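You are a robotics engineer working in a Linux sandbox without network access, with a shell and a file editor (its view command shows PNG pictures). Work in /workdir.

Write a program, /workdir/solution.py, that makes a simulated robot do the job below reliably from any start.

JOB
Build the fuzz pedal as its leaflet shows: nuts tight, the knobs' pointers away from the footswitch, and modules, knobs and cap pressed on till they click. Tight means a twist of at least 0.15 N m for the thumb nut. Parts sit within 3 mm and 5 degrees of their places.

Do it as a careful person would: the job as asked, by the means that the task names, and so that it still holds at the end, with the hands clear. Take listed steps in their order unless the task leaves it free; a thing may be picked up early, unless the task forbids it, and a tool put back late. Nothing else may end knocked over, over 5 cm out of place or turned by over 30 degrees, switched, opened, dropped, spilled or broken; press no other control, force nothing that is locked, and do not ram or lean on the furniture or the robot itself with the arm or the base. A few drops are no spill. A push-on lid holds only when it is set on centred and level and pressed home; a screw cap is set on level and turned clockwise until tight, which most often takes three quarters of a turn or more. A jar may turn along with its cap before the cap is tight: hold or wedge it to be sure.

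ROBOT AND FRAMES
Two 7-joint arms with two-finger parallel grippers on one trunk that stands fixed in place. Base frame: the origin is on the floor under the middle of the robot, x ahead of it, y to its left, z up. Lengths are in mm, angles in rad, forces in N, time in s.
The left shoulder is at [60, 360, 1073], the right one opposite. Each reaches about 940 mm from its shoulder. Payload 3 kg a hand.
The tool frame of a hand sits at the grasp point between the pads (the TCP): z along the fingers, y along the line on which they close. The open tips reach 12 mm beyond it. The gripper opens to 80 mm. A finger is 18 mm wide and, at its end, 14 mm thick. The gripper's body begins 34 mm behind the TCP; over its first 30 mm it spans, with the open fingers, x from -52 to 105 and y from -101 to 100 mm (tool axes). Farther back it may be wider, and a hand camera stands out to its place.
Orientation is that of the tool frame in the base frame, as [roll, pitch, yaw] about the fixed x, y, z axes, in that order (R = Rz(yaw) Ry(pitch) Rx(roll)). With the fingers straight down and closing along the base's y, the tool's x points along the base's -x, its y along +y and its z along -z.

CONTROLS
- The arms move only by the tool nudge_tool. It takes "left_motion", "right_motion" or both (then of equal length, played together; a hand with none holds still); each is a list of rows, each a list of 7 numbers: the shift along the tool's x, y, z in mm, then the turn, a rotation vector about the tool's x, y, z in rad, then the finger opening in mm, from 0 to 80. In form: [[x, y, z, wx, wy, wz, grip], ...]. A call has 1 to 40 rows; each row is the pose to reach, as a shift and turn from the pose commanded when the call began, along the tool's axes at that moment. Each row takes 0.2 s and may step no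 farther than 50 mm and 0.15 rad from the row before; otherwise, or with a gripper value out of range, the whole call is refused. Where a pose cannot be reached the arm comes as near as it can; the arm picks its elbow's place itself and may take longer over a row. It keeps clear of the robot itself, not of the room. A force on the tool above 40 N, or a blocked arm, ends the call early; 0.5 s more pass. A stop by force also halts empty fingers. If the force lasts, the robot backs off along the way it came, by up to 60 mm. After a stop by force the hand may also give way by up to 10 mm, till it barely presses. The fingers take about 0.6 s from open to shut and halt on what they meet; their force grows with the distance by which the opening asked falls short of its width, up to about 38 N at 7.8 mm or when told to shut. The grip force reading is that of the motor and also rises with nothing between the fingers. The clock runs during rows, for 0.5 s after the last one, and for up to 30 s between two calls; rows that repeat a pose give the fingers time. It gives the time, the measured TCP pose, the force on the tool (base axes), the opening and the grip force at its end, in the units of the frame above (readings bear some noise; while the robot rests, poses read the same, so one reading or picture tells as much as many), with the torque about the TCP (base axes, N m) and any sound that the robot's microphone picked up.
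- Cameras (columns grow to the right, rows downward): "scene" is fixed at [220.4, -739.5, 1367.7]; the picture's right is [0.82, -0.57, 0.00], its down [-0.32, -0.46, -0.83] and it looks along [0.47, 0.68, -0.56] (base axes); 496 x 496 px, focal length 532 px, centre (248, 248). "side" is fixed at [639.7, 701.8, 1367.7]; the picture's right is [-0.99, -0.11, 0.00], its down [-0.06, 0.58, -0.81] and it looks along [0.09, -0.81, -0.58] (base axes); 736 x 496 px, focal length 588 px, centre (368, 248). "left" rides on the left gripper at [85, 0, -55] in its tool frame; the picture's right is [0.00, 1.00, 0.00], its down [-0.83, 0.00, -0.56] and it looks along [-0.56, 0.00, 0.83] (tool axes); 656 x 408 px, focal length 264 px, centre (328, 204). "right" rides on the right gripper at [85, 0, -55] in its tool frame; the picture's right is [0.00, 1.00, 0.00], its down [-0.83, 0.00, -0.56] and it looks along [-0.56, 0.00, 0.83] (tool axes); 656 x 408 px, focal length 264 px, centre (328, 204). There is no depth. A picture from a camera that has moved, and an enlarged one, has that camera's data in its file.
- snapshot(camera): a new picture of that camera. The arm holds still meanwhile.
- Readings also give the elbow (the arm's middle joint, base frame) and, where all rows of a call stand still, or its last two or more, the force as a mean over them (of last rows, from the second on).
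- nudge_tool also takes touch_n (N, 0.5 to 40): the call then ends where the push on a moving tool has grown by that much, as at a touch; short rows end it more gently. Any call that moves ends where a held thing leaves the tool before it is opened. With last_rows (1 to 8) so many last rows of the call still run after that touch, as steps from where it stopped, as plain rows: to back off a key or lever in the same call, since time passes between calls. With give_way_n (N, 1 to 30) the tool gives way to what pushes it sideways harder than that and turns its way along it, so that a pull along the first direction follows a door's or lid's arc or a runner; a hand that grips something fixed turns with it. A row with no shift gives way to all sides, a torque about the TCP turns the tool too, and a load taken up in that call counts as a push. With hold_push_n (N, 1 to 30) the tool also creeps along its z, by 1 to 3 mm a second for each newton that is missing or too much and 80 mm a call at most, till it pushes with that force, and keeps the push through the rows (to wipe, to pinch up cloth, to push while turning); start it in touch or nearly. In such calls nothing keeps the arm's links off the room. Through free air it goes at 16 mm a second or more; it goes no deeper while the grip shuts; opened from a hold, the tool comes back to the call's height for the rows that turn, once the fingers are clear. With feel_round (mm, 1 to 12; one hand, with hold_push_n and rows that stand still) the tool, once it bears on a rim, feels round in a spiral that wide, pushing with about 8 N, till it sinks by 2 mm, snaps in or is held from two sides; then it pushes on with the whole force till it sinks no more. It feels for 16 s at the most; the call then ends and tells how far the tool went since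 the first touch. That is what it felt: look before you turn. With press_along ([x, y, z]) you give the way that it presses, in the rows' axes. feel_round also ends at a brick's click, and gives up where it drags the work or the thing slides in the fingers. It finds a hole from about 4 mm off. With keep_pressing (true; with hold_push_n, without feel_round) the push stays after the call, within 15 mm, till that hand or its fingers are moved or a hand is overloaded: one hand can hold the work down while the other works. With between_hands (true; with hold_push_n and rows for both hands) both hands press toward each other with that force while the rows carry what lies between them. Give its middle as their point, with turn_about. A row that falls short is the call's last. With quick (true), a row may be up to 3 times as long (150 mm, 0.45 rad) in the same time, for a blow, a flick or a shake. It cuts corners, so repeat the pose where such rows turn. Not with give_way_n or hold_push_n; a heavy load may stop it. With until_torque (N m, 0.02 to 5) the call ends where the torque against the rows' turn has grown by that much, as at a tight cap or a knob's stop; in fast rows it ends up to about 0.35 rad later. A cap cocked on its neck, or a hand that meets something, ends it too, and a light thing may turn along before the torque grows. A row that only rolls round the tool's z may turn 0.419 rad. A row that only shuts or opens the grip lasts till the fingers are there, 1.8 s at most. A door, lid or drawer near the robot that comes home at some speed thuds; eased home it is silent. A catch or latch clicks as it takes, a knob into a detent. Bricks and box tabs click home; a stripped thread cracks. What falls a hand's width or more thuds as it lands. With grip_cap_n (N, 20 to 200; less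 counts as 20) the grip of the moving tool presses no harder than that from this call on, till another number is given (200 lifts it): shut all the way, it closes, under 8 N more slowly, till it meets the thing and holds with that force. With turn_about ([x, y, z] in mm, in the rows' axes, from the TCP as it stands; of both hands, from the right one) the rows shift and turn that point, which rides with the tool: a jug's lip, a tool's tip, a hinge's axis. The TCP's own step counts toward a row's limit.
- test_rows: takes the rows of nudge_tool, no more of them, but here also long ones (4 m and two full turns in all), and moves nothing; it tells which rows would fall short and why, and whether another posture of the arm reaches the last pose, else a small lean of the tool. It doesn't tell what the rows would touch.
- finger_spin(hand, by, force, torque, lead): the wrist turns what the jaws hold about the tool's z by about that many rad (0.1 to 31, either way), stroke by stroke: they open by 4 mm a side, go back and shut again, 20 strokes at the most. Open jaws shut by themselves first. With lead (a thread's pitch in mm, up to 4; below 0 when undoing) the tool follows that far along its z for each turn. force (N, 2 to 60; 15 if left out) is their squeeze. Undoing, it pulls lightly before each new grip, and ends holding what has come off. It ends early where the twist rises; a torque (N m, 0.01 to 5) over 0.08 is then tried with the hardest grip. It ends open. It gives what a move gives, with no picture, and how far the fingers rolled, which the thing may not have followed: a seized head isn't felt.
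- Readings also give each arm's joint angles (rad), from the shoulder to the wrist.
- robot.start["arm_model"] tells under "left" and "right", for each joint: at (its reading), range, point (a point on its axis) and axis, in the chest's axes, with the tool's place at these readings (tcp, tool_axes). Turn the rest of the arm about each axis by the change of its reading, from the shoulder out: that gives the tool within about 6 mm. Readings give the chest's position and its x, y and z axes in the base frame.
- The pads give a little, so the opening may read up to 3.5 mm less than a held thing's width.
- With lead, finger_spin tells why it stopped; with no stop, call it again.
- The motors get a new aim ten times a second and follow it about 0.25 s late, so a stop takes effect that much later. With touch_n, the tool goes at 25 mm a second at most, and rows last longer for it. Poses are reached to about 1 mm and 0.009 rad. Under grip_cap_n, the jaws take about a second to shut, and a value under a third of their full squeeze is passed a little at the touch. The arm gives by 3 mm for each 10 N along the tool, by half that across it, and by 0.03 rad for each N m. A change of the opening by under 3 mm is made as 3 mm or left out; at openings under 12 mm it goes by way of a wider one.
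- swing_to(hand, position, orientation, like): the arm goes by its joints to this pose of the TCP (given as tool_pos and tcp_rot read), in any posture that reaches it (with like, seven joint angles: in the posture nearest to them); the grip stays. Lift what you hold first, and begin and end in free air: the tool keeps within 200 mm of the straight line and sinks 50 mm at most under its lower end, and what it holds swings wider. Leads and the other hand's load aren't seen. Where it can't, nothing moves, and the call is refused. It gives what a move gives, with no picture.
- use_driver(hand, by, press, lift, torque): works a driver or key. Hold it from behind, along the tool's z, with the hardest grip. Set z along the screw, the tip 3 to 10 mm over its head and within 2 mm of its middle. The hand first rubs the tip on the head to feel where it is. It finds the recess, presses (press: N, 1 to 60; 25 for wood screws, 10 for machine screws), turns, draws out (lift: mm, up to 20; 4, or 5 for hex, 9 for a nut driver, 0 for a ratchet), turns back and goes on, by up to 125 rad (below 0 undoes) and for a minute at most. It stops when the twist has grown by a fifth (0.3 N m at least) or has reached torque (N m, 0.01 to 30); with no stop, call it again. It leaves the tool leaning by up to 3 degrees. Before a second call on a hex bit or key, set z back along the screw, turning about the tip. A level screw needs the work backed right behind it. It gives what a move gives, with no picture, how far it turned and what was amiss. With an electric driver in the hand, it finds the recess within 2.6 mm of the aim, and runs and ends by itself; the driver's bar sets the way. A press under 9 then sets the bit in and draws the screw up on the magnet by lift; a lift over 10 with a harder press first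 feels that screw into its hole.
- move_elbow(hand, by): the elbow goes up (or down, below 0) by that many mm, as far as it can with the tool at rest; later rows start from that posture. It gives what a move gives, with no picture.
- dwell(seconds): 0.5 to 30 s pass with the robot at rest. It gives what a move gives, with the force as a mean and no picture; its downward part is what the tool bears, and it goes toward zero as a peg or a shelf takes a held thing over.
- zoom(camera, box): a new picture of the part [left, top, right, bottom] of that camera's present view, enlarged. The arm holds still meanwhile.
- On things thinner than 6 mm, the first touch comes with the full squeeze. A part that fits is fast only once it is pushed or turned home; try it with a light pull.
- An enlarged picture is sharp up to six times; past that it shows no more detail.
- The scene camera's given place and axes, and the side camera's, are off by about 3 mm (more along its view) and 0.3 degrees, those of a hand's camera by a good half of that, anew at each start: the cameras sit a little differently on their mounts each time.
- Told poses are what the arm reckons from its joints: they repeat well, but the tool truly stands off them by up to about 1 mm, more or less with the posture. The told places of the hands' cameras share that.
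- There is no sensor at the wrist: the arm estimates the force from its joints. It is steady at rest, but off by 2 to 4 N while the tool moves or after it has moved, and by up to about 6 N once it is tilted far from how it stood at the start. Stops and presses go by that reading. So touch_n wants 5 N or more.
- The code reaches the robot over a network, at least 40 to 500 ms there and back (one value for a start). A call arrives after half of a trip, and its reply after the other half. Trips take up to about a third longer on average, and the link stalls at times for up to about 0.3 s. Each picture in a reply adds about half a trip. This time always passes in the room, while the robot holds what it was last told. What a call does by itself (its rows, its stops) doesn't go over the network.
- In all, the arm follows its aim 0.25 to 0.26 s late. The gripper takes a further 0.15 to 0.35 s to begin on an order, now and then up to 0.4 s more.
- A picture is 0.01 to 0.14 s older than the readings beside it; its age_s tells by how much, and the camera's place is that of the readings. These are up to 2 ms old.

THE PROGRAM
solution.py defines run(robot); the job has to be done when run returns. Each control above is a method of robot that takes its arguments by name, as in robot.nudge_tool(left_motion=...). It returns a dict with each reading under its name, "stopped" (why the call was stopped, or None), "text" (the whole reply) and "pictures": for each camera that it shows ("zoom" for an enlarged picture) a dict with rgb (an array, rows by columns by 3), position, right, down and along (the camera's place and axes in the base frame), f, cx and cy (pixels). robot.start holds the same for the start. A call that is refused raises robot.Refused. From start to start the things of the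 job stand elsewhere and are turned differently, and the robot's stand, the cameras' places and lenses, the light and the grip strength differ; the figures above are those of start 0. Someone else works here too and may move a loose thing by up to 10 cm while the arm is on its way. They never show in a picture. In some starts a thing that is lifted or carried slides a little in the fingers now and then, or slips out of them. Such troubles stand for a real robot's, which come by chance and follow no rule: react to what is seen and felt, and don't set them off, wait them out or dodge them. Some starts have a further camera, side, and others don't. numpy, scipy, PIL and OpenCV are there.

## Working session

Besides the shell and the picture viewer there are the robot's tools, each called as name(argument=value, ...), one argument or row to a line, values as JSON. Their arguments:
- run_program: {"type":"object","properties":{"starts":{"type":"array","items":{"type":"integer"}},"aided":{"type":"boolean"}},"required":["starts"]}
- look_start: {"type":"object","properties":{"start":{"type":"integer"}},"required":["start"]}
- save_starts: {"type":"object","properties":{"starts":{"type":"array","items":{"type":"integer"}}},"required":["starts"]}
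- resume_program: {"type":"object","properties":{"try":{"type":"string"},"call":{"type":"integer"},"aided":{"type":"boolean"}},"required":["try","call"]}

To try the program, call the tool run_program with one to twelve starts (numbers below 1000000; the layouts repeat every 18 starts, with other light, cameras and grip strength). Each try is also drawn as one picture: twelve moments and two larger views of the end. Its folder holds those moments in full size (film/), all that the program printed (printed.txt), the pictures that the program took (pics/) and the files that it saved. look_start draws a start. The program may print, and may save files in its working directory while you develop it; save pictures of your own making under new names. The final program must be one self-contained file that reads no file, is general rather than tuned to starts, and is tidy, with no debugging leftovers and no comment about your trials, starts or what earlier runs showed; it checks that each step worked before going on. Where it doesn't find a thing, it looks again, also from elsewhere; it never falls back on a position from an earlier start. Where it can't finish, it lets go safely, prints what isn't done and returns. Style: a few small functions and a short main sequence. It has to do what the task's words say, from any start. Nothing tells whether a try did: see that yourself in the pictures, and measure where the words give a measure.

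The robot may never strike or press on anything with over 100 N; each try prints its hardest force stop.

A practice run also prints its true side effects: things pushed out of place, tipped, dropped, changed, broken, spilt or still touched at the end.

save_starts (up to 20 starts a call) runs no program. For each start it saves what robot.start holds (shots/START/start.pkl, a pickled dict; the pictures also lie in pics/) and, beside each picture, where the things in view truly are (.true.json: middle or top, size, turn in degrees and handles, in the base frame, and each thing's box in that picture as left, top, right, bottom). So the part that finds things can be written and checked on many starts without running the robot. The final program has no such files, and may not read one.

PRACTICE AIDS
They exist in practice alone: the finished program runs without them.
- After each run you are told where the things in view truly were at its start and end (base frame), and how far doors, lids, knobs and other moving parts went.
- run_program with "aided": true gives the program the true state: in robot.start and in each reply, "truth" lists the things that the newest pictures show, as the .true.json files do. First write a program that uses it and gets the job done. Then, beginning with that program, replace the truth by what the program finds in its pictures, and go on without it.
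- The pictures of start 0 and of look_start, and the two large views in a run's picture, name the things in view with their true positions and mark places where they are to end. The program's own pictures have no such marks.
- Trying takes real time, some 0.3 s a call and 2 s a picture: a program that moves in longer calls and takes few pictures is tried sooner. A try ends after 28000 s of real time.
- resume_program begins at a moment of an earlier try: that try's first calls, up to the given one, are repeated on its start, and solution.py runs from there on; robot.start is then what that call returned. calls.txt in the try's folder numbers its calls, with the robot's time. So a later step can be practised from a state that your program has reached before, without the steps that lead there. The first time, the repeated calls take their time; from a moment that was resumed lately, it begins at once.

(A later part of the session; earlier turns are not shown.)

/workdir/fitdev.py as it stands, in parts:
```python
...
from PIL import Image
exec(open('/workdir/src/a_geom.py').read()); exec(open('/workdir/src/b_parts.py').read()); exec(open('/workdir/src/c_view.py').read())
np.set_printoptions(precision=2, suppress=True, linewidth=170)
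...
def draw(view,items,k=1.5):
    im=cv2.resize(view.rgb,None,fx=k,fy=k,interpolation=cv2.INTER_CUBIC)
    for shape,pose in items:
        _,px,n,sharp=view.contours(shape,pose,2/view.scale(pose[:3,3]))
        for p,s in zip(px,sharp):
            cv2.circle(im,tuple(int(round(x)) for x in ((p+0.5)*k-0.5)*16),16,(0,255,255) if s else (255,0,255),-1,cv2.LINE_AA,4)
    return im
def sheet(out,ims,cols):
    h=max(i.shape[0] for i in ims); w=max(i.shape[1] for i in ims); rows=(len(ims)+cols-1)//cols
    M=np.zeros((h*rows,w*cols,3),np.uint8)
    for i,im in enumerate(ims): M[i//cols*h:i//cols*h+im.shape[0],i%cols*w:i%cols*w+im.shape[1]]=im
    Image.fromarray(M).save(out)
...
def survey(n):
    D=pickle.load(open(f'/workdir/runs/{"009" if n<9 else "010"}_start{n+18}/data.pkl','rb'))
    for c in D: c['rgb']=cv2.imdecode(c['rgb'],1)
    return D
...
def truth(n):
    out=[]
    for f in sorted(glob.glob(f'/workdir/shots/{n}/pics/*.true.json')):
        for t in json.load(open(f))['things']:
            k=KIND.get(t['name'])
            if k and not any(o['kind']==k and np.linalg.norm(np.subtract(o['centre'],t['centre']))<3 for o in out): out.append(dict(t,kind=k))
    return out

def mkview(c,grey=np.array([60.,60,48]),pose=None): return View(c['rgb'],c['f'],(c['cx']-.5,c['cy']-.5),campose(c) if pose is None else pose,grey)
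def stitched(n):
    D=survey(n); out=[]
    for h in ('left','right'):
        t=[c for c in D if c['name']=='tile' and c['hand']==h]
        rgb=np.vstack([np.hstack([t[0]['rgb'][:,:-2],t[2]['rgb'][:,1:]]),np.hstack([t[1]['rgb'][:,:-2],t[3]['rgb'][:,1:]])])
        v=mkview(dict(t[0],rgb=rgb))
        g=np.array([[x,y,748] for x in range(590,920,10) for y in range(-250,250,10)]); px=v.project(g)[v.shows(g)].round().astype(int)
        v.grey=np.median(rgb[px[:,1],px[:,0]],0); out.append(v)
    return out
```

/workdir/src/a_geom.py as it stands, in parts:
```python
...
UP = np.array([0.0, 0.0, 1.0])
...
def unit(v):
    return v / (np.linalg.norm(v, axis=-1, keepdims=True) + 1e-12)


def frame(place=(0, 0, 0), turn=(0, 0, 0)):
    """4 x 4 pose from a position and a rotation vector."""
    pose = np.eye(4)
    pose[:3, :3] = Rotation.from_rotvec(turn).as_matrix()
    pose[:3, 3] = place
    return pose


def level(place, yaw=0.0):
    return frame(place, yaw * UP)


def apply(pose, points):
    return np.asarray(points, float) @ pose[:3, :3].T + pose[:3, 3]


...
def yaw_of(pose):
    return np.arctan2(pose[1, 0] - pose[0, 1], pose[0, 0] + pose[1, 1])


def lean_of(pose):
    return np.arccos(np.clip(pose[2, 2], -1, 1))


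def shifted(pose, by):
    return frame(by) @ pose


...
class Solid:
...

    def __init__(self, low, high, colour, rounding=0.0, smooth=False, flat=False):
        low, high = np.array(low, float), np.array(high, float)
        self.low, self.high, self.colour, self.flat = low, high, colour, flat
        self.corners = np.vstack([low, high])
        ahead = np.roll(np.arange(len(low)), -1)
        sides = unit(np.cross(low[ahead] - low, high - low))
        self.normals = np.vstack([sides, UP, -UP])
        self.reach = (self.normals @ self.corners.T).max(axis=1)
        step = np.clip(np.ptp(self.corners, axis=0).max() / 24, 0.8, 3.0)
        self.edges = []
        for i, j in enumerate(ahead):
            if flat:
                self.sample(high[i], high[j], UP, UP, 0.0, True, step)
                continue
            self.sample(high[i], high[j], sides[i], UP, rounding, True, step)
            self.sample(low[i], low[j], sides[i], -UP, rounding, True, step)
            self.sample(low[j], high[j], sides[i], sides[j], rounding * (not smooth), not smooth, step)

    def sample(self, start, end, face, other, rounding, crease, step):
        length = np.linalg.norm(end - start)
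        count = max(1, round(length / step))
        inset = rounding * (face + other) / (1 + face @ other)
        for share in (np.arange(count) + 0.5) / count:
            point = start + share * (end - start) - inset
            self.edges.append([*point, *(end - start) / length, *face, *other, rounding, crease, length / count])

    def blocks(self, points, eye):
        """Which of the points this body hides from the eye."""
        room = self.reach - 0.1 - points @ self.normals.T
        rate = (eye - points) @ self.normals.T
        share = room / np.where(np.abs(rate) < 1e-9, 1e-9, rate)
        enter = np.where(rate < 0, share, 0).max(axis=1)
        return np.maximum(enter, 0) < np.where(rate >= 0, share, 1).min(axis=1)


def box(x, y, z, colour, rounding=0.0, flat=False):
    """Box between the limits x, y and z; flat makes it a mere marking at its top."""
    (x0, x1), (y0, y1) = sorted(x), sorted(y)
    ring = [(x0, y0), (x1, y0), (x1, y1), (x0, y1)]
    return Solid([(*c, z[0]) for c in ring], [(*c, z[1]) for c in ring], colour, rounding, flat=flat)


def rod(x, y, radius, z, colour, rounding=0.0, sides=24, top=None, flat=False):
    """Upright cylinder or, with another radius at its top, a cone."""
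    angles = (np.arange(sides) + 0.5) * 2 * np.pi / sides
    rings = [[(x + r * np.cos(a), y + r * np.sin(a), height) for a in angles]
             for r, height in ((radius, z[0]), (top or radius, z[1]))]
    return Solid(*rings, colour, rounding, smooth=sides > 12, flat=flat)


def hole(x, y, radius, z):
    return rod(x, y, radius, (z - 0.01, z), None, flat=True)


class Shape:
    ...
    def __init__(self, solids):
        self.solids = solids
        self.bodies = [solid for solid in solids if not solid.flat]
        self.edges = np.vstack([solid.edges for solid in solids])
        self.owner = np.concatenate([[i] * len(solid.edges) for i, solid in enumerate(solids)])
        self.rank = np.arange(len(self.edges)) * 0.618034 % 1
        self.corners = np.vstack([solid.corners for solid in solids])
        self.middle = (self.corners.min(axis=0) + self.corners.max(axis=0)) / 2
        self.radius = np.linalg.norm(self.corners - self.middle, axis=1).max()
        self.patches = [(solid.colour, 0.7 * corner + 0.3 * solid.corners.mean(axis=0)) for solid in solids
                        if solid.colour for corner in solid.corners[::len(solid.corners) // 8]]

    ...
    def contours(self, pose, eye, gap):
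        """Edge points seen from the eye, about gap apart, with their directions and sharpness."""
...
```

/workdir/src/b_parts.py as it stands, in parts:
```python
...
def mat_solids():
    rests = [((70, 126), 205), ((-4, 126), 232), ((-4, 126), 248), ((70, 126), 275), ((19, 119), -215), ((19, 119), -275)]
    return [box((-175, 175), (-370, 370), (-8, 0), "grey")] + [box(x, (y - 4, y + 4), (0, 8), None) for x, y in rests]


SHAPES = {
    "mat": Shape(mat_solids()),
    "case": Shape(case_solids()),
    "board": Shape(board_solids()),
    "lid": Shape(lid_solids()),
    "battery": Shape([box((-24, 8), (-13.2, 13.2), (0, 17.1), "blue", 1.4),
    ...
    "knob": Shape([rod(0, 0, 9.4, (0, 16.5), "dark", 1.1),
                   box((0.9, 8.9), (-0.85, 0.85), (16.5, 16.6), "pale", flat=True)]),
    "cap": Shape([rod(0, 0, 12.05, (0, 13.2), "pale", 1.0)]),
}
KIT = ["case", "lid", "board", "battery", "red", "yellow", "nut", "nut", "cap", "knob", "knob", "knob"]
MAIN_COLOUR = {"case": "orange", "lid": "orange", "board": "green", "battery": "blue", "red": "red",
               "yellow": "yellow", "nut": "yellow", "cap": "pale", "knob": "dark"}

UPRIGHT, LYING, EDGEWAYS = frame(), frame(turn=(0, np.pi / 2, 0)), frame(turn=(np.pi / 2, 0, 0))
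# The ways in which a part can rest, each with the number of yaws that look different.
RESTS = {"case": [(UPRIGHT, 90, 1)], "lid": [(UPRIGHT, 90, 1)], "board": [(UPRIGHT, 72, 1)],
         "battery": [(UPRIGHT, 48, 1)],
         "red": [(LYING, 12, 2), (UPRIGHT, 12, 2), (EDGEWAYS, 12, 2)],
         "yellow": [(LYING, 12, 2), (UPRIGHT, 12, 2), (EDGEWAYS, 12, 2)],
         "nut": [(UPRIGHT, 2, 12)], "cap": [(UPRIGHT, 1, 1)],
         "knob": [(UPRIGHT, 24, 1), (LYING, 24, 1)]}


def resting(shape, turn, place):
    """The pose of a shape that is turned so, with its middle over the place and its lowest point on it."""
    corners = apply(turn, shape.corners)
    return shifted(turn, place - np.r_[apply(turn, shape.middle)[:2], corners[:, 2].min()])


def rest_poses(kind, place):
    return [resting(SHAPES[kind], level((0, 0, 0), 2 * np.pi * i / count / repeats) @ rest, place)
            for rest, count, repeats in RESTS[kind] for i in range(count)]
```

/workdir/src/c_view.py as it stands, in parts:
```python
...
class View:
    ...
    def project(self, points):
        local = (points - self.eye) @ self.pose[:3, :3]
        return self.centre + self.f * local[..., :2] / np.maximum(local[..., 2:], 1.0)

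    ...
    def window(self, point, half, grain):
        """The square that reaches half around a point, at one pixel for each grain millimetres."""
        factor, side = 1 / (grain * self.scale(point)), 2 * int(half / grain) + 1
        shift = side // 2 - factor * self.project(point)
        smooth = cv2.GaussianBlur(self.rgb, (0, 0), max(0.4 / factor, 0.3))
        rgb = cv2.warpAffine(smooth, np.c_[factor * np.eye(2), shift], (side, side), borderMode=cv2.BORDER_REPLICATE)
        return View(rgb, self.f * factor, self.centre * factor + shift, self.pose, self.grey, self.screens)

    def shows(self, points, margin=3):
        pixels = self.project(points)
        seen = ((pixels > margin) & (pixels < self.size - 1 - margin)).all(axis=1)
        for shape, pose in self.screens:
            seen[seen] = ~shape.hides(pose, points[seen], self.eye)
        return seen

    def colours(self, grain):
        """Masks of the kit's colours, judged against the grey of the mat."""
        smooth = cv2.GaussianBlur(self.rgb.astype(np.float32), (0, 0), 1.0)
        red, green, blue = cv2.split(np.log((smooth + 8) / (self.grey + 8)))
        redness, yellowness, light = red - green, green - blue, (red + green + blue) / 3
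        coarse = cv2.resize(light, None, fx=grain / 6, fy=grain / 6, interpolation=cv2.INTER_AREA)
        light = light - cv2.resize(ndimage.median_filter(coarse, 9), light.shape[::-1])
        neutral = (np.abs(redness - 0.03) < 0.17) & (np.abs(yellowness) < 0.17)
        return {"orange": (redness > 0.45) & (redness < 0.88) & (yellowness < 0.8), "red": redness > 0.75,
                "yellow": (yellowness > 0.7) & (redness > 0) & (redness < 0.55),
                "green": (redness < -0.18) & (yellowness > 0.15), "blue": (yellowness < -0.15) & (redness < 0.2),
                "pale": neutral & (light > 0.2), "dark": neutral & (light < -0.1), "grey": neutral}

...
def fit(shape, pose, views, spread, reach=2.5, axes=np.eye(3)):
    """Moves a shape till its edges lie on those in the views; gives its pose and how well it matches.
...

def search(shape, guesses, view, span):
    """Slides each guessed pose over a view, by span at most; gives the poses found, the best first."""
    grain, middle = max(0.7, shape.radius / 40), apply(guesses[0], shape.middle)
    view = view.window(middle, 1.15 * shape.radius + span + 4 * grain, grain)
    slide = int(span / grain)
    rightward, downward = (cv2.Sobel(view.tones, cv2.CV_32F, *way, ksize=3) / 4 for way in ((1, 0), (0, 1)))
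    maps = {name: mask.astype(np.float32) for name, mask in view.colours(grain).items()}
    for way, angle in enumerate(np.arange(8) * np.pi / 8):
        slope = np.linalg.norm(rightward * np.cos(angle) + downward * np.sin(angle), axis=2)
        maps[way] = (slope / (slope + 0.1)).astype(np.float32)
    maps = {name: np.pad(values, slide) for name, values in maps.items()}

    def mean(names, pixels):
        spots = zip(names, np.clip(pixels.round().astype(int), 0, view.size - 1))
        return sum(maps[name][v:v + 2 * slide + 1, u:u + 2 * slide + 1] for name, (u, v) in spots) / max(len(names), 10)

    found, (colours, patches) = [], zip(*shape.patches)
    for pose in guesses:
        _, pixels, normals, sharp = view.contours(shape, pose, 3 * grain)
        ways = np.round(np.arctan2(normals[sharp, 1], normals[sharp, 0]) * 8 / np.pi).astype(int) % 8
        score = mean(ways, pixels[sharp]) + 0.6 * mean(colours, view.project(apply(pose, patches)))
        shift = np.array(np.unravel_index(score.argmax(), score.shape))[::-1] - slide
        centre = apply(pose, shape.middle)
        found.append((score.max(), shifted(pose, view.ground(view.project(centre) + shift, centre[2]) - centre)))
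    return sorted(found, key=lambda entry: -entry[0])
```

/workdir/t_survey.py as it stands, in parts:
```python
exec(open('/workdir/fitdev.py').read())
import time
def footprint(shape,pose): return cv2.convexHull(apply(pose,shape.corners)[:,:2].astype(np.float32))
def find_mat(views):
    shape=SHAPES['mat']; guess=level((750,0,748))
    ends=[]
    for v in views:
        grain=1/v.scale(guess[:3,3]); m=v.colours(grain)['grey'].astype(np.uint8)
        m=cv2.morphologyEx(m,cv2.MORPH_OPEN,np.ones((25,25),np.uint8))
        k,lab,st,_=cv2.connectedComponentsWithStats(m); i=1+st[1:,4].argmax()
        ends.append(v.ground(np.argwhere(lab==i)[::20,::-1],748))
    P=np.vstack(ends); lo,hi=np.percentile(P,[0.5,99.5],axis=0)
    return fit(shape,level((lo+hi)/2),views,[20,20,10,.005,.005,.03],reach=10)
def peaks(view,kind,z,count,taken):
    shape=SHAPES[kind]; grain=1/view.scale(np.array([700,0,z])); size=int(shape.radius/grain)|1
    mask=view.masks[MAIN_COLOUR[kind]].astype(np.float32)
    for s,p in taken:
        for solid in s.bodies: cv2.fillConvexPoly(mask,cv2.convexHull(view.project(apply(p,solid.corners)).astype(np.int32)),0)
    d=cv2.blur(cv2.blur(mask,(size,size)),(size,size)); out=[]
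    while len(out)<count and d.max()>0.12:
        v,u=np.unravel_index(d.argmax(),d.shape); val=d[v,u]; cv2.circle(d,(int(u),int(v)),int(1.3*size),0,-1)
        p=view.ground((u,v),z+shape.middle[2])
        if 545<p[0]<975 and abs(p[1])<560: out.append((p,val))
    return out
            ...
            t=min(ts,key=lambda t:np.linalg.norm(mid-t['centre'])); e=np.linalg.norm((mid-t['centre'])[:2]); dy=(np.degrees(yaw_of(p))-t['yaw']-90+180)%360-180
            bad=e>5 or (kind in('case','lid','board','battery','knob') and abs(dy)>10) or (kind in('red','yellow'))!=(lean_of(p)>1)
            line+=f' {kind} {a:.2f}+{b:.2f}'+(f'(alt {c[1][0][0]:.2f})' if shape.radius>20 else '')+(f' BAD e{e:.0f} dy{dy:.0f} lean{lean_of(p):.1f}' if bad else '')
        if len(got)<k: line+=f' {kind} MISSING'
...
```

View /workdir/v/a.png

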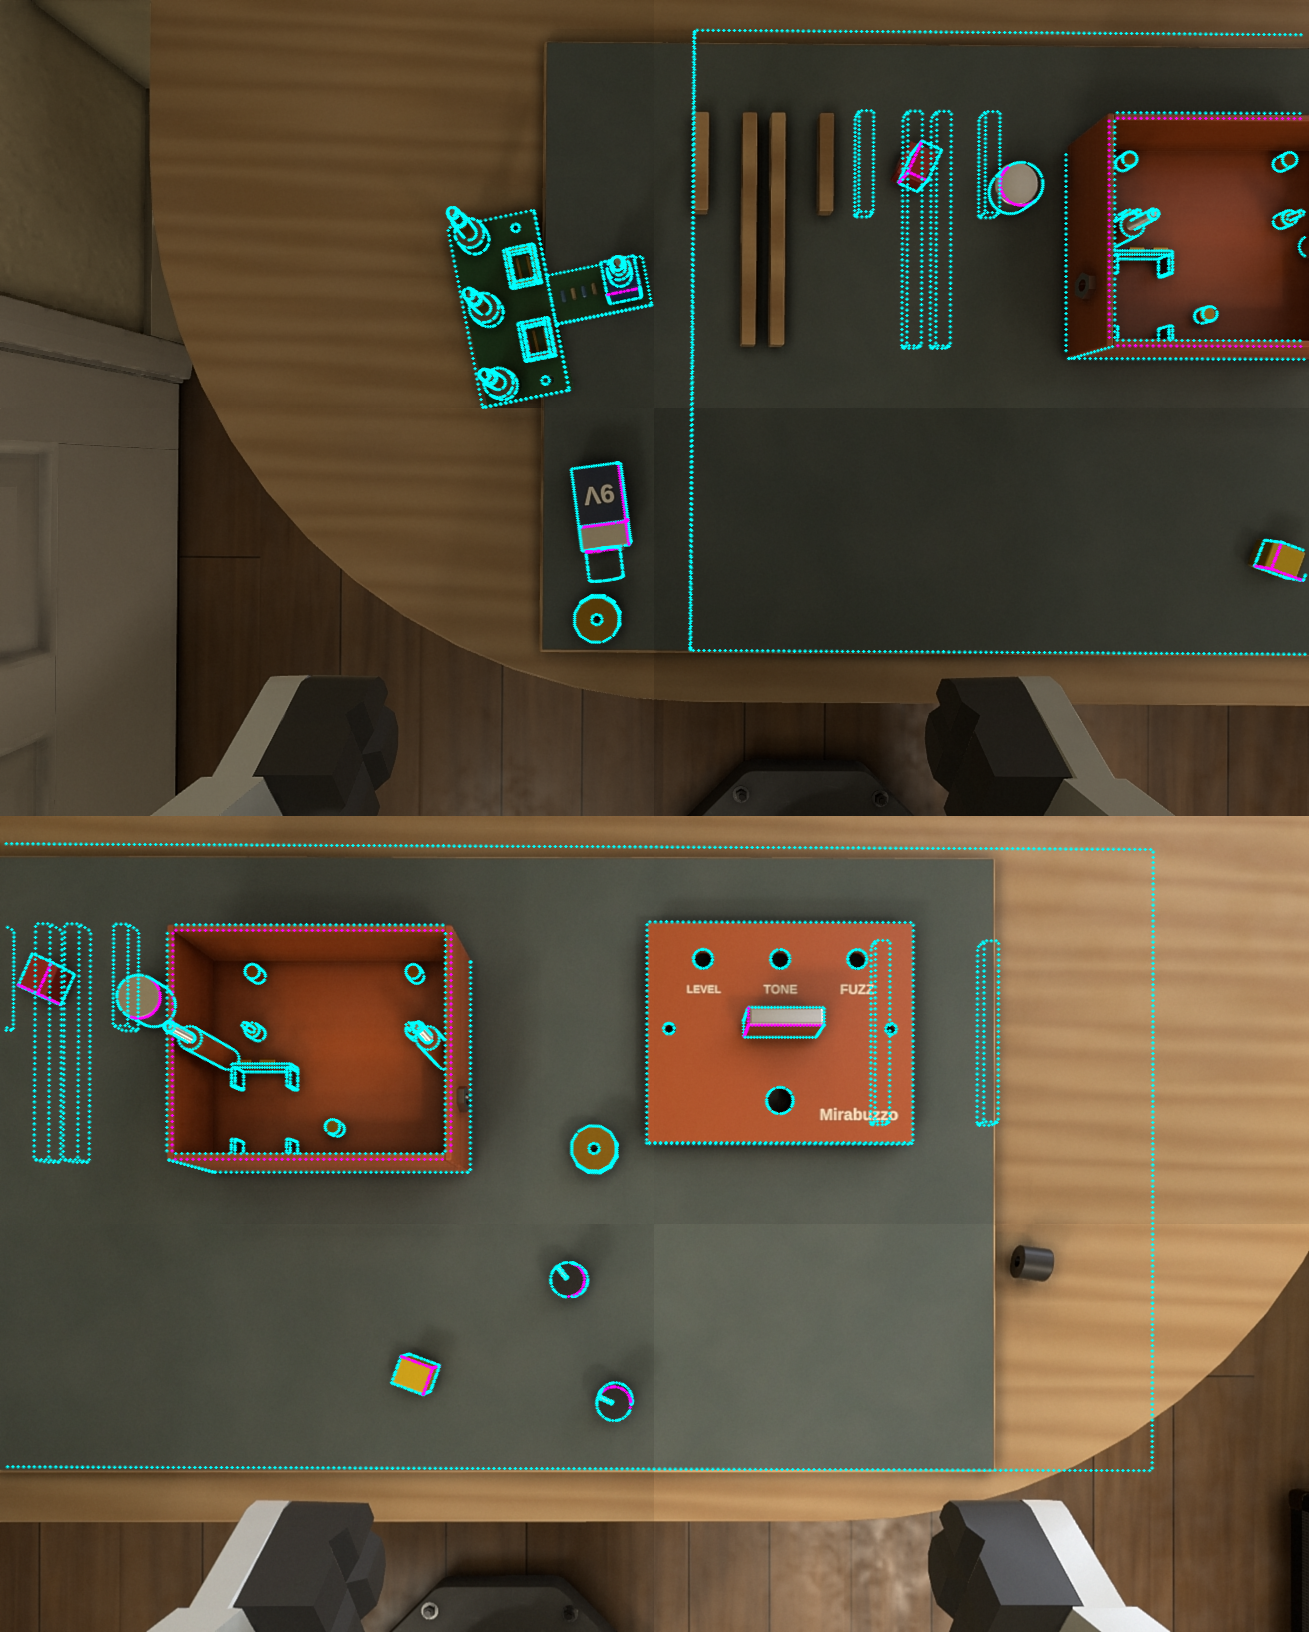

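```bash
cd /workdir && python3 - <<'EOF'
s=open('src/a_geom.py').read()
s=s.replace('''    def __init__(self, low, high, colour, rounding=0.0, smooth=False, flat=False):''','''    def __init__(self, low, high, colour, rounding=0.0, smooth=False, flat=0):''')
s=s.replace('''self.sample(high[i], high[j], UP, UP, 0.0, True, step)''','''self.sample(high[i], high[j], flat * UP, flat * UP, 0.0, True, step)''')
s=s.replace('''def box(x, y, z, colour, rounding=0.0, flat=False):
    """Box between the limits x, y and z; flat makes it a mere marking at its top."""''','''def box(x, y, z, colour, rounding=0.0, flat=0):
    """Box between the limits x, y and z; flat makes it a mere marking that faces up (1) or down (-1)."""''')
s=s.replace("top=None, flat=False):","top=None, flat=0):")
s=s.replace('''def hole(x, y, radius, z):
    return rod(x, y, radius, (z - 0.01, z), None, flat=True)''','''def hole(x, y, radius, z, facing=1):
    return rod(x, y, radius, (z - 0.01, z), None, flat=facing)''')
open('src/a_geom.py','w').write(s)
s=open('src/b_parts.py').read()
s=s.replace('''"pale", flat=True)]),''','''"pale", flat=1), hole(0, 0, 3.2, 0, -1)]),''')
open('src/b_parts.py','w').write(s)
s=open('src/c_view.py').read()
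s=s.replace('''        neutral = (np.abs(redness - 0.03) < 0.17) & (np.abs(yellowness) < 0.17)
''','''        neutral = (np.abs(redness - 0.05) < 0.17) & (np.abs(yellowness + 0.03) < 0.19)
''').replace('''"grey": neutral}''','''
                "grey": np.hypot(redness, yellowness) < 0.12}''').replace('''(redness > 0.45) & (redness < 0.88)''','''(redness > 0.48) & (redness < 0.92)''').replace('"red": redness > 0.75','"red": redness > 0.8').replace("(redness < -0.18)","(redness < -0.14)").replace('(yellowness < -0.15) & (redness < 0.2)','(yellowness < -0.14) & (redness < 0.2)')
open('src/c_view.py','w').write(s)
s=open('fitdev.py').read()
s=s[:s.index('def stitched')]+'''def stitched(n):
    D=survey(n); out=[]
    for h in ('left','right'):
        t=[c for c in D if c['name']=='tile' and c['hand']==h]; w=[c for c in D if c['name']=='wide' and c['hand']==h][0]['rgb']
        for c,(u,v) in zip(t,((88,30),(88,180),(328,30),(328,180))): c['rgb']=(c['rgb']*(w[v:v+150,u:u+240].mean((0,1))/c['rgb'].mean((0,1)))).clip(0,255).astype(np.uint8)
        rgb=np.vstack([np.hstack([t[0]['rgb'][:,:-2],t[2]['rgb'][:,1:]]),np.hstack([t[1]['rgb'][:,:-2],t[3]['rgb'][:,1:]])])
        v=mkview(dict(t[0],rgb=rgb))
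        g=np.array([[x,y,748] for x in range(590,920,10) for y in range(-250,250,10)]); px=v.project(g)[v.shows(g)].round().astype(int)
        S=cv2.blur(rgb,(5,5))[px[:,1],px[:,0]].astype(float); r=S[:,0]/(S[:,2]+1)
        v.grey=S[np.abs(r-np.percentile(r,35))<0.15].mean(0); out.append(v)
    return out
'''
open('fitdev.py','w').write(s)
s=open('t_survey.py').read()
a=s.index("def find_mat"); b=s.index("def peaks")
s=s[:a]+'''def find_mat(views):
    shape=SHAPES['mat']; cells=np.stack(np.meshgrid(np.arange(500,1000,2.),np.arange(-640,640,2.),748.,indexing='ij'),-1)[:,:,0]
    votes=sum(cv2.remap(v.colours(.6)['grey']*np.float32(1.3)-np.float32(.3),v.project(cells).astype(np.float32),None,cv2.INTER_NEAREST) for v in views)
    sums=cv2.blur(votes,(371,175),borderType=cv2.BORDER_CONSTANT)
    return fit(shape,level(cells[np.unravel_index(sums.argmax(),sums.shape)]),views,[20,20,10,.005,.005,.03],reach=8)
'''+s[b:]
s=s.replace("f' BAD e","f' BAD tilt{t[\"tilt\"]} e").replace("bad=e>5 or","bad=e>5 or (kind in('lid','board','battery') and abs(np.degrees(lean_of(p))-t['tilt'])>2.5) or").replace("lean{lean_of(p):.1f}","lean{np.degrees(lean_of(p)):.0f}")
open('t_survey.py','w').write(s)
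EOF
python3 t_survey.py 0 1 2 3 4 5 6 7 8 > o1.txt & python3 t_survey.py 9 10 11 12 13 14 15 16 17 > o2.txt; wait; cat o1.txt o2.txt
```

```text
layout 0 mat [ 752.45 -119.85  742.98] -0.0024 0.33
 case 1.35+0.83(alt 1.51) [0.90+0.13]; lid 1.21+0.60(alt 1.55); board 1.04+0.31(alt 0.81); battery 1.28+0.98(alt 1.48) BAD tilt0 e2 dy-0 lean5 [0.70+0.22]; red 1.28+0.97; yellow 1.31+0.95 [1.17+0.31]; nut 1.25+0.68 nut 1.28+0.55; cap 1.02+0.68 [0.79+0.20]; knob 1.30+1.00 knob 1.07+0.70 knob 1.02+0.60 [0.97+0.42]; 6s
layout 1 mat [754.51 -63.45 744.49] 0.0009 0.26
 case? 1.34 0.85; [0.82+0.16]; lid 1.21+0.61(alt 1.58); board 0.97+0.46(alt 0.79); battery 1.28+0.80(alt 1.37) [0.65+0.32]; red 1.29+0.96; yellow 1.34+0.99 [1.17+0.30]; nut 1.29+0.73 nut 1.23+0.70 BAD tilt0 e5 dy-17 lean1; cap 1.21+0.60 [0.82+0.17]; knob 1.24+0.85 knob 1.08+0.87 knob 1.08+0.60 [0.84+0.41]; 6s
layout 2 mat [754.18 -17.7  742.91] -0.0002 0.39
 case 1.34+0.77(alt 1.54) [0.85+0.13]; lid 1.23+0.74(alt 1.56); board 1.03+0.57(alt 0.79); battery 1.21+0.88(alt 1.33) [0.67+0.29]; red 1.29+0.80; yellow 1.30+0.64 [1.19+0.36]; nut 1.33+1.00 nut 1.25+0.78; cap 1.11+0.67 [0.82+0.25]; knob 1.22+0.94 knob 1.12+0.87 knob 1.08+0.66 [0.96+0.28]; 6s
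layout 3 mat [753.7   31.85 742.34] 0.0052 0.29
 case? 1.28 0.68; [0.88+0.13]; lid 1.27+0.64(alt 1.56); board 1.12+0.25(alt 0.93) BAD tilt7 e2 dy3 lean2; battery 1.18+0.76(alt 1.23) BAD tilt0 e3 dy-0 lean3; red 1.27+0.94; yellow 1.30+0.66 [1.18+0.35]; nut 1.26+0.60 nut 1.24+0.58 BAD tilt0 e5 dy106 lean1; cap 1.00+0.62 [0.81+0.19]; knob 1.17+0.93 knob 1.09+0.72 knob 1.03+0.53 [1.01+0.14]; 7s
layout 4 mat [756.3   34.64 743.4 ] -0.0029 0.35
 case 1.26+0.81(alt 1.32) [0.90+0.07]; lid 1.21+0.66(alt 1.50); board 1.07+0.26(alt 0.87) BAD tilt10 e3 dy-0 lean1; battery 1.24+0.92(alt 1.32) [0.68+0.27]; red 1.30+0.92; yellow 1.31+0.87 [1.09+0.35]; nut 1.28+0.67 nut 1.24+0.56; cap 1.00+0.65 [0.81+0.20]; knob 1.16+0.79 knob 1.11+0.76 knob 1.04+0.60 [0.90+0.31]; 7s
layout 5 mat [755.78 -16.92 747.8 ] 0.0008 0.46
 case 1.32+0.74(alt 1.38) [0.88+0.14]; lid 1.23+0.69(alt 1.53); board 0.98+0.63(alt 0.83); battery 1.15+0.97(alt 1.31); red 1.31+0.87; yellow 1.28+0.88 [1.19+0.37]; nut 1.26+0.72 nut 1.25+0.70; cap 1.13+0.65 [0.83+0.21]; knob 1.17+0.85 knob 1.04+0.70 knob 1.01+0.54 [0.79+0.27]; 6s
layout 6 mat [751.99 -11.06 746.52] 0.0005 0.44
 case 1.34+0.74(alt 1.51) [0.82+0.15]; lid 1.26+0.65(alt 1.56); board 0.97+0.61(alt 0.73); battery 1.25+0.85(alt 1.43) [0.67+0.29]; red 1.32+0.95; yellow 1.30+0.75 [1.09+0.36]; nut 1.29+0.77 nut 1.26+0.62; cap 1.11+0.71 [0.77+0.20]; knob 1.16+0.82 knob 1.06+0.64 knob 1.04+0.55 [0.85+0.30]; 6s
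layout 7 mat [753.54  82.17 743.64] -0.0015 0.3
 case 1.33+0.78(alt 1.47); lid 1.26+0.66(alt 1.63); board 1.12+0.21(alt 0.83) BAD tilt10 e2 dy-2 lean1; battery 1.16+0.97(alt 1.26); red 1.30+0.94; yellow 1.31+1.00 [1.14+0.27]; nut 1.26+0.58 nut 1.25+0.46 [1.05+0.17]; cap 1.02+0.53 [0.83+0.19]; knob 1.15+0.78 knob 1.12+0.71 knob 1.02+0.65 [0.94+0.45]; 5s
layout 8 mat [753.35  84.08 742.54] 0.0022 0.31
 case 1.25+0.67(alt 1.39) [0.87+0.08]; lid 1.21+0.65(alt 1.55); board 1.06+0.57(alt 0.87); battery 1.26+0.97(alt 1.43); red 1.32+0.88; yellow 1.32+0.86 [1.15+0.29]; nut 1.25+0.54 nut 1.26+0.51 [1.08+0.26]; cap 1.03+0.60 [0.84+0.18]; knob 1.22+0.74 BAD tilt0 e6 dy-0 lean1 knob 1.14+0.68 knob 0.67+0.25 BAD tilt0 e164 dy52 lean90 [0.67+0.19]; 6s
layout 9 mat [751.72 -69.16 741.53] -0.0009 0.39
 case 1.34+0.78(alt 1.46) [0.90+0.14]; lid 1.20+0.65(alt 1.47); board 0.99+0.64(alt 0.80); battery 1.25+0.94(alt 1.25) BAD tilt0 e1 dy-0 lean5 [0.65+0.29]; red 1.30+0.88; yellow 1.31+0.80 [1.05+0.42]; nut 1.27+0.61 nut 1.26+0.60; cap 1.02+0.75 [0.80+0.18]; knob 1.11+0.69 knob 0.94+0.77 BAD tilt87 e2 dy-8 lean88 knob 1.02+0.60 [0.94+0.43]; 6s
layout 10 mat [ 754.07 -119.3   746.06] 0.0021 0.3
 case? 1.35 0.67; [0.86+0.13]; lid 1.19+0.65(alt 1.51); board 0.98+0.56(alt 0.78); battery 1.24+0.90(alt 1.32) BAD tilt0 e6 dy-0 lean3 [0.66+0.29]; red 1.28+0.98; yellow 1.32+0.75 [1.17+0.26]; nut 1.23+0.56 BAD tilt0 e6 dy-75 lean2 nut 1.24+0.46; cap 1.07+0.51 BAD tilt0 e10 dy4 lean0 [0.61+0.43]; knob 1.14+0.77 knob 1.10+0.68 knob 1.00+0.45 [0.90+0.40]; 6s
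layout 11 mat [753.05  36.7  743.39] 0.0017 0.36
 case 1.31+0.78(alt 1.35) [0.94+0.16]; lid 1.23+0.71(alt 1.50); board 1.06+0.61(alt 0.87); battery 1.21+0.94(alt 1.35) [0.72+0.30]; red 1.30+0.99; yellow 1.31+0.59 [1.13+0.33]; nut 1.29+0.54 nut 1.26+0.47; cap 1.13+0.68 [0.85+0.19]; knob 1.12+0.76 knob 1.10+0.76 knob 1.05+0.68 [0.74+0.35]; 6s
layout 12 mat [753.67 -65.12 744.  ] 0.0 0.33
 case 1.34+0.80(alt 1.54) [0.90+0.14]; lid 1.23+0.66(alt 1.49); board 0.99+0.50(alt 0.81); battery 1.19+0.89(alt 1.09) BAD tilt0 e1 dy0 lean4 [0.72+0.31]; red 1.29+1.00; yellow 1.31+0.93 [1.20+0.44]; nut 1.23+0.66 nut 1.26+0.59; cap 1.16+0.69 [0.82+0.18]; knob 1.24+0.96 knob 1.16+0.83 knob 1.17+0.82 [0.91+0.26]; 6s
layout 13 mat [753.32 -16.83 743.16] -0.005 0.3
 case 1.34+0.63(alt 1.50) [0.78+0.12]; lid 1.22+0.51(alt 1.50); board 1.00+0.62(alt 0.85); battery 1.16+0.73(alt 1.22) BAD tilt0 e1 dy1 lean7; red 1.31+0.95; yellow 1.32+0.86 BAD tilt90 e7 dy-0 lean89 [1.15+0.24]; nut 1.28+0.76 nut 1.24+0.47 [1.10+0.21]; cap 1.20+0.74 [0.85+0.19]; knob 1.09+0.66 knob 1.05+0.68 knob 0.91+0.49 BAD tilt0 e465 dy84 lean92 [0.99+0.38]; 6s
layout 14 mat [754.25  38.11 745.38] -0.0016 0.34
 case 1.27+0.80(alt 1.41) [0.86+0.13]; lid 1.22+0.65(alt 1.49); board 1.11+0.58(alt 0.76); battery 1.24+0.90(alt 1.24) [0.64+0.39]; red 1.31+0.99; yellow 1.31+0.88 [1.18+0.29]; nut 1.23+0.67 nut 1.25+0.52; cap 1.22+0.76 [0.82+0.19]; knob 1.15+0.91 knob 1.21+0.85 knob 1.02+0.58 [1.03+0.33]; 6s
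layout 15 mat [753.83  85.66 741.82] -0.0048 0.32
 case 1.25+0.83(alt 1.32) [0.84+0.10]; lid 1.30+0.56(alt 1.68); board 1.11+0.24(alt 1.01) BAD tilt8 e8 dy3 lean1; battery 1.21+0.88(alt 1.35); red 1.29+0.81; yellow 1.31+0.77 [1.17+0.35]; nut 1.24+0.67 nut 1.25+0.61; cap 1.11+0.76 [0.80+0.17]; knob 1.18+0.82 knob 1.13+0.78 knob 1.01+0.68 [0.65+0.16]; 6s
layout 16 mat [755.02 -64.4  745.79] 0.0001 0.35
 case? 1.33 0.85; [0.89+0.13]; lid 1.27+0.76(alt 1.61); board 1.01+0.63(alt 0.71); battery 1.24+0.88(alt 1.25); red 1.30+0.87; yellow 1.34+0.85 [1.08+0.36]; nut 1.30+0.81 nut 1.26+0.60 [1.10+0.20]; cap 1.14+0.72 [0.81+0.20]; knob 1.19+0.89 knob 1.04+0.70 knob 1.07+0.67 [0.97+0.41]; 7s
layout 17 mat [756.06  36.3  743.02] -0.0021 0.46
 case 1.29+0.77(alt 1.43) [0.88+0.12]; lid 1.28+0.58(alt 1.62); board 1.04+0.32(alt 0.80) BAD tilt9 e4 dy-0 lean4; battery 1.25+0.89(alt 1.24); red 1.30+0.86; yellow 1.30+0.86 [1.10+0.36]; nut 1.29+0.69 nut 1.28+0.58; cap 1.01+0.62 [0.83+0.19]; knob 1.08+0.72 knob 1.09+0.65 knob 1.00+0.59 [0.83+0.41]; 6s
```

```bash
cd /workdir && python3 - <<'EOF'
s=open('src/c_view.py').read()
s=s[:s.index('def search(')]+'''class Search:
    """Slides poses of a shape over a view, by span at most, and rates them by edges and colours."""

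    def __init__(self, shape, view, middle, span):
        self.shape, self.grain = shape, max(0.7, shape.radius / 45)
        self.view = view.window(middle, 1.15 * shape.radius + span + 4 * self.grain, self.grain)
        self.slide = int(span / self.grain)
        slopes = [cv2.Sobel(self.view.tones, cv2.CV_32F, *way, ksize=3) / 4 for way in ((1, 0), (0, 1))]
        maps = self.view.colours(self.grain)
        for way, angle in enumerate(np.arange(8) * np.pi / 8):
            slope = np.linalg.norm(slopes[0] * np.cos(angle) + slopes[1] * np.sin(angle), axis=2)
            maps[way] = slope / (slope + 0.1)
        self.maps = {name: np.pad(values.astype(np.float32), self.slide) for name, values in maps.items()}

    def mean(self, names, pixels):
        side, spots = 2 * self.slide + 1, np.clip(pixels.round().astype(int), 0, self.view.size - 1)
        return sum(self.maps[name][v:v + side, u:u + side] for name, (u, v) in zip(names, spots)) / max(len(names), 8)

    def rate(self, pose):
        """The best rating of a pose, and the pose slid to where it earns that."""
        view, centre = self.view, apply(pose, self.shape.middle)
        _, pixels, normals, sharp = view.contours(self.shape, pose, 2.5 * self.grain)
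        ways = np.round(np.arctan2(normals[sharp, 1], normals[sharp, 0]) * 8 / np.pi).astype(int) % 8
        colours, patches = zip(*self.shape.patches)
        rating = self.mean(ways, pixels[sharp]) + 0.6 * self.mean(colours, view.project(apply(pose, patches)))
        shift = np.array(np.unravel_index(rating.argmax(), rating.shape))[::-1] - self.slide
        return rating.max(), shifted(pose, view.ground(view.project(centre) + shift, centre[2]) - centre)

    def best(self, poses):
        return max(map(self.rate, poses), key=lambda entry: entry[0])

    def climb(self, rating, pose):
        """Tilts, turns and raises a pose for as long as its rating grows."""
        for step in np.array([3, 3, 1.5, 1.5, 1.5, 1.5, 1]) * self.grain:
            centre = apply(pose, self.shape.middle)
            turns = [frame(centre, axis * step / self.shape.radius * 1.5) @ shifted(pose, -centre)
                     for axis in np.vstack([np.eye(3), -np.eye(3)])]
            raised = [shifted(pose, way * step * unit(self.view.eye - centre)) for way in (-2, 2)]
            rating, pose = self.best([pose] + turns + raised * (self.shape.radius > 20))
        return rating, pose
'''
open('src/c_view.py','w').write(s)
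s=open('src/b_parts.py').read()
s=s.replace('''[box((-175, 175), (-370, 370), (-8, 0), "grey")]''','''[box((-173, 173), (-368, 368), (-8, 0), "grey")]''')
a=s.index('KIT = ')
s=s[:a]+'''KIT = ["case", "lid", "board", "battery", "red", "yellow", "nut", "nut", "cap", "knob", "knob", "knob"]
MAIN_COLOUR = {"case": "orange", "lid": "orange", "board": "green", "battery": "blue", "red": "red",
               "yellow": "yellow", "nut": "yellow", "cap": "pale", "knob": "dark"}


def spins(count, repeats=1):
    """Turns about z, evenly spread over the share of a circle after which a part looks the same."""
    return [level((0, 0, 0), 2 * np.pi * i / count / repeats) for i in range(count)]


UPRIGHT, LYING, EDGEWAYS = frame(), frame(turn=(0, np.pi / 2, 0)), frame(turn=(np.pi / 2, 0, 0))
MODULE_RESTS = [spin @ rest for spin in spins(12, 2) for rest in (LYING, UPRIGHT, EDGEWAYS)]
RESTS = {"case": spins(90), "lid": spins(90), "board": spins(72), "battery": spins(48),
         "red": MODULE_RESTS, "yellow": MODULE_RESTS, "nut": spins(2, 12), "cap": spins(1),
         "knob": spins(24) + [spin @ LYING @ roll for spin in spins(24) for roll in spins(3)]}


def resting(shape, turn, place):
    """The pose of a shape that is turned so, with its middle over the place and its lowest point on it."""
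    corners = apply(turn, shape.corners)
    return shifted(turn, place - np.r_[apply(turn, shape.middle)[:2], corners[:, 2].min()])


class Part:
    def __init__(self, kind, pose):
        self.kind, self.shape, self.pose, self.mounted = kind, SHAPES[kind], pose, False

    @property
    def middle(self):
        return apply(self.pose, self.shape.middle)


class Relief:
    """The height of whatever stands on the table, on a grid of 2 mm."""

    def __init__(self, mat, parts):
        self.heights = np.full((800, 400), mat.pose[2, 3] - 8, np.float32)
        bodies = [apply(part.pose, solid.corners) for part in [mat, *parts] for solid in part.shape.bodies]
        for corners in sorted(bodies, key=lambda corners: corners[:, 2].max()):
            cv2.fillConvexPoly(self.heights, cv2.convexHull(self.cells(corners)), corners[:, 2].max())
        self.grown = {}

    @staticmethod
    def cells(points):
        return np.clip(np.round((points[..., :2] - (350, -800)) / 2), 0, (399, 799)).astype(np.int32)

    def under(self, points, margin=0):
        """The greatest height within the margin around each point."""
        if margin not in self.grown:
            disc = cv2.getStructuringElement(cv2.MORPH_ELLIPSE, (margin | 1, margin | 1))
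            self.grown[margin] = cv2.dilate(self.heights, disc)
        cells = self.cells(points)
        return self.grown[margin][cells[..., 1], cells[..., 0]]

    def clearance(self, points, margin):
        return (points[..., 2] - self.under(points, margin)).min(axis=-1)
'''
open('src/b_parts.py','w').write(s)

s=open('src/a_geom.py').read()
s=s.replace('''    def blocks(self, points, eye):''','''    def filling(self, step):
        """Points spread through the box around the body."""
        limits = zip(self.corners.min(axis=0), self.corners.max(axis=0))
        axes = [np.linspace(low, high, int(np.ceil((high - low) / step)) + 1) for low, high in limits]
        points = np.stack(np.meshgrid(*axes), axis=-1).reshape(-1, 3)
        return np.vstack([self.corners, points[(points @ self.normals.T < self.reach + 0.01).all(axis=1)]])

    def blocks(self, points, eye):''').replace('"""Points spread through the box around the body."""','"""Points spread through the body."""')
s=s.replace('''        self.patches = [''','''        self.filling = np.vstack([solid.filling(np.clip(self.radius / 12, 3, 20)) for solid in self.bodies])
        self.patches = [''')
open('src/a_geom.py','w').write(s)
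EOF
cat > src/e_find.py <<'EOF'


# ---------------------------------------------------------------- finding things

TABLE = 745.0


def mat_grey(view):
    """The colour of the mat, which is the least red of the large things in the middle of the table."""
    points = np.array([(x, y, TABLE) for x in range(590, 920, 10) for y in range(-250, 250, 10)])
    columns, rows = view.project(points[view.shows(points)]).astype(int).T
    colours = cv2.blur(view.rgb, (5, 5))[rows, columns].astype(float)
    warmth = colours[:, 0] / (colours[:, 2] + 1)
    return colours[np.abs(warmth - np.percentile(warmth, 35)) < 0.15].mean(axis=0)


def find_mat(views):
    cells = np.stack(np.meshgrid(np.arange(500, 1000, 2), np.arange(-640, 640, 2), TABLE), axis=-1)[:, :, 0]
    votes = sum(cv2.remap(view.colours(0.6)["grey"] - np.float32(0.25), view.project(cells).astype(np.float32),
                          None, cv2.INTER_NEAREST) for view in views)
    sums = cv2.blur(votes, (173, 368), borderType=cv2.BORDER_CONSTANT)
    guess = level(cells[np.unravel_index(sums.argmax(), sums.shape)])
    pose, _ = fit(SHAPES["mat"], guess, views, [20, 20, 10, 0.002, 0.002, 0.03], reach=8)
    return Part("mat", level(pose[:3, 3], yaw_of(pose)))


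def colour_spots(kind, view, known, height, count):
    """The places in a view where a part's colour is densest, leaving out the known parts."""
    shape, grain = SHAPES[kind], (view.eye[2] - height) / view.f
    mask, size = view.colours(grain)[MAIN_COLOUR[kind]].astype(np.float32), int(shape.radius / grain)
    for part in known:
        for solid in part.shape.bodies:
            outline = cv2.convexHull(view.project(apply(part.pose, solid.corners)).astype(np.int32))
            cv2.fillConvexPoly(mask, outline, 0)
            cv2.polylines(mask, [outline], True, 0, int(6 / grain))
    density, spots = cv2.blur(cv2.blur(mask, (size, size)), (size, size)), []
    while len(spots) < count and density.max() > 0.12:
        pixel = np.array(np.unravel_index(density.argmax(), density.shape))[::-1]
        cv2.circle(density, pixel, int(1.3 * size), 0, -1)
        place = view.ground(pixel, height + shape.middle[2])
        if 540 < place[0] < 980 and abs(place[1]) < 570:
            spots.append(place)
    return spots


def locate(kind, view, middle, span, relief):
    """Looks for a part that rests on the relief within span of a point; gives a rating and its pose."""
    shape = SHAPES[kind]
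    ground = np.median(relief.under(middle + shape.filling - shape.middle))
    place = view.ground(view.project(middle), ground + shape.middle[2]) - shape.middle[2] * UP
    search = Search(shape, view, place + shape.middle[2] * UP, span)
    rating, pose = search.best(resting(shape, rest, place) for rest in RESTS[kind])
    uneven = is_uneven(shape, pose, relief)
    if uneven:
        rating, pose = search.climb(rating, pose)
    pose, match = fit(shape, pose, [view], spread_on(uneven), max(2.0, shape.radius / 20))
    return rating + match, pose


def is_uneven(shape, pose, relief):
    points = apply(pose, shape.filling)
    return np.ptp(relief.under(points, 3)) > 1


def spread_on(uneven):
    return [4, 4, 4, 0.1, 0.1, 0.2] if uneven else [4, 4, 1, 0.007, 0.007, 0.2]


def find_parts(kind, count, views, mat, known):
    """The likeliest parts of a kind in the views, other than the known ones, each with its rating."""
    shape, relief, options, found = SHAPES[kind], Relief(mat, known), [], []
    for view in views:
        for spot in colour_spots(kind, view, known, mat.pose[2, 3], count + (1 if shape.radius > 20 else 4)):
            if spot[1] * np.sign(view.eye[1]) > -120:
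                options.append(locate(kind, view, spot, max(10, 0.45 * shape.radius), relief))
    for rating, pose in sorted(options, key=lambda option: 0.15 * lean_of(option[1]) - option[0]):
        part = Part(kind, pose)
        if all(np.linalg.norm(part.middle - other.middle) > 1.3 * shape.radius for _, other in found):
            found.append((rating, part))
    return found
EOF
cat > t_survey.py <<'EOF'
exec(open('/workdir/fitdev.py').read()); exec(open('/workdir/src/e_find.py').read())
import time
for n in map(int,sys.argv[1:]):
    t0=time.time(); views=stitched(n); T=truth(n)
    mat=find_mat(views); known=[]; line=f'L{n} mat {mat.pose[:3,3].round(0)}'
    for kind in dict.fromkeys(KIT):
        k=KIT.count(kind); got=find_parts(kind,k,views,mat,known); line+=' '+kind[:4]
        for r,p in got[:k]:
            known.append(p); mid=p.middle; ts=[t for t in T if t['kind']==kind]; line+=f' {r:.2f}'
            if not ts: continue
            t=min(ts,key=lambda t:np.linalg.norm(mid-t['centre'])); e=np.linalg.norm((mid-t['centre'])[:2]); dy=(np.degrees(yaw_of(p.pose))-t['yaw']-90+180)%360-180
            ln=np.degrees(lean_of(p.pose))
            if e>6 or abs(ln-t['tilt'])>3 or (kind in('case','lid','board','battery','knob') and abs(dy)>10 and t['tilt']<45): line+=f" BAD(e{e:.0f} dy{dy:.0f} lean{ln:.0f}/{t['tilt']})"
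        if len(got)<k: line+=' MISSING'
        line+=f' [{got[k][0]:.2f}]' if len(got)>k else ''
    print(line,f'{time.time()-t0:.0f}s',flush=True)
    pickle.dump((mat.pose,[(p.kind,p.pose) for p in known]),open(f'v/found{n}.pkl','wb'))
    sheet('v/a.png',[draw(v,[(p.shape,p.pose) for p in known+[mat]],1) for v in views],1)
EOF
export OMP_NUM_THREADS=1; python3 t_survey.py 0 1 2 3 4 5 6 7 8 > o1.txt & python3 t_survey.py 9 10 11 12 13 14 15 16 17 > o2.txt; wait; cat o1.txt o2.txt
```

```text
Traceback (most recent call last):
  File "/workdir/t_survey.py", line 7, in <module>
    k=KIT.count(kind); got=find_parts(kind,k,views,mat,known); line+=' '+kind[:4]
                           ~~~~~~~~~~^^^^^^^^^^^^^^^^^^^^^^^^
  File "<string>", line 75, in find_parts
  File "<string>", line 55, in locate
  File "<string>", line 149, in climb
TypeError: can't multiply sequence by non-int of type 'numpy.bool'
Traceback (most recent call last):
  File "/workdir/t_survey.py", line 7, in <module>
    k=KIT.count(kind); got=find_parts(kind,k,views,mat,known); line+=' '+kind[:4]
                           ~~~~~~~~~~^^^^^^^^^^^^^^^^^^^^^^^^
  File "<string>", line 75, in find_parts
  File "<string>", line 55, in locate
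  File "<string>", line 149, in climb
TypeError: can't multiply sequence by non-int of type 'numpy.bool'
```

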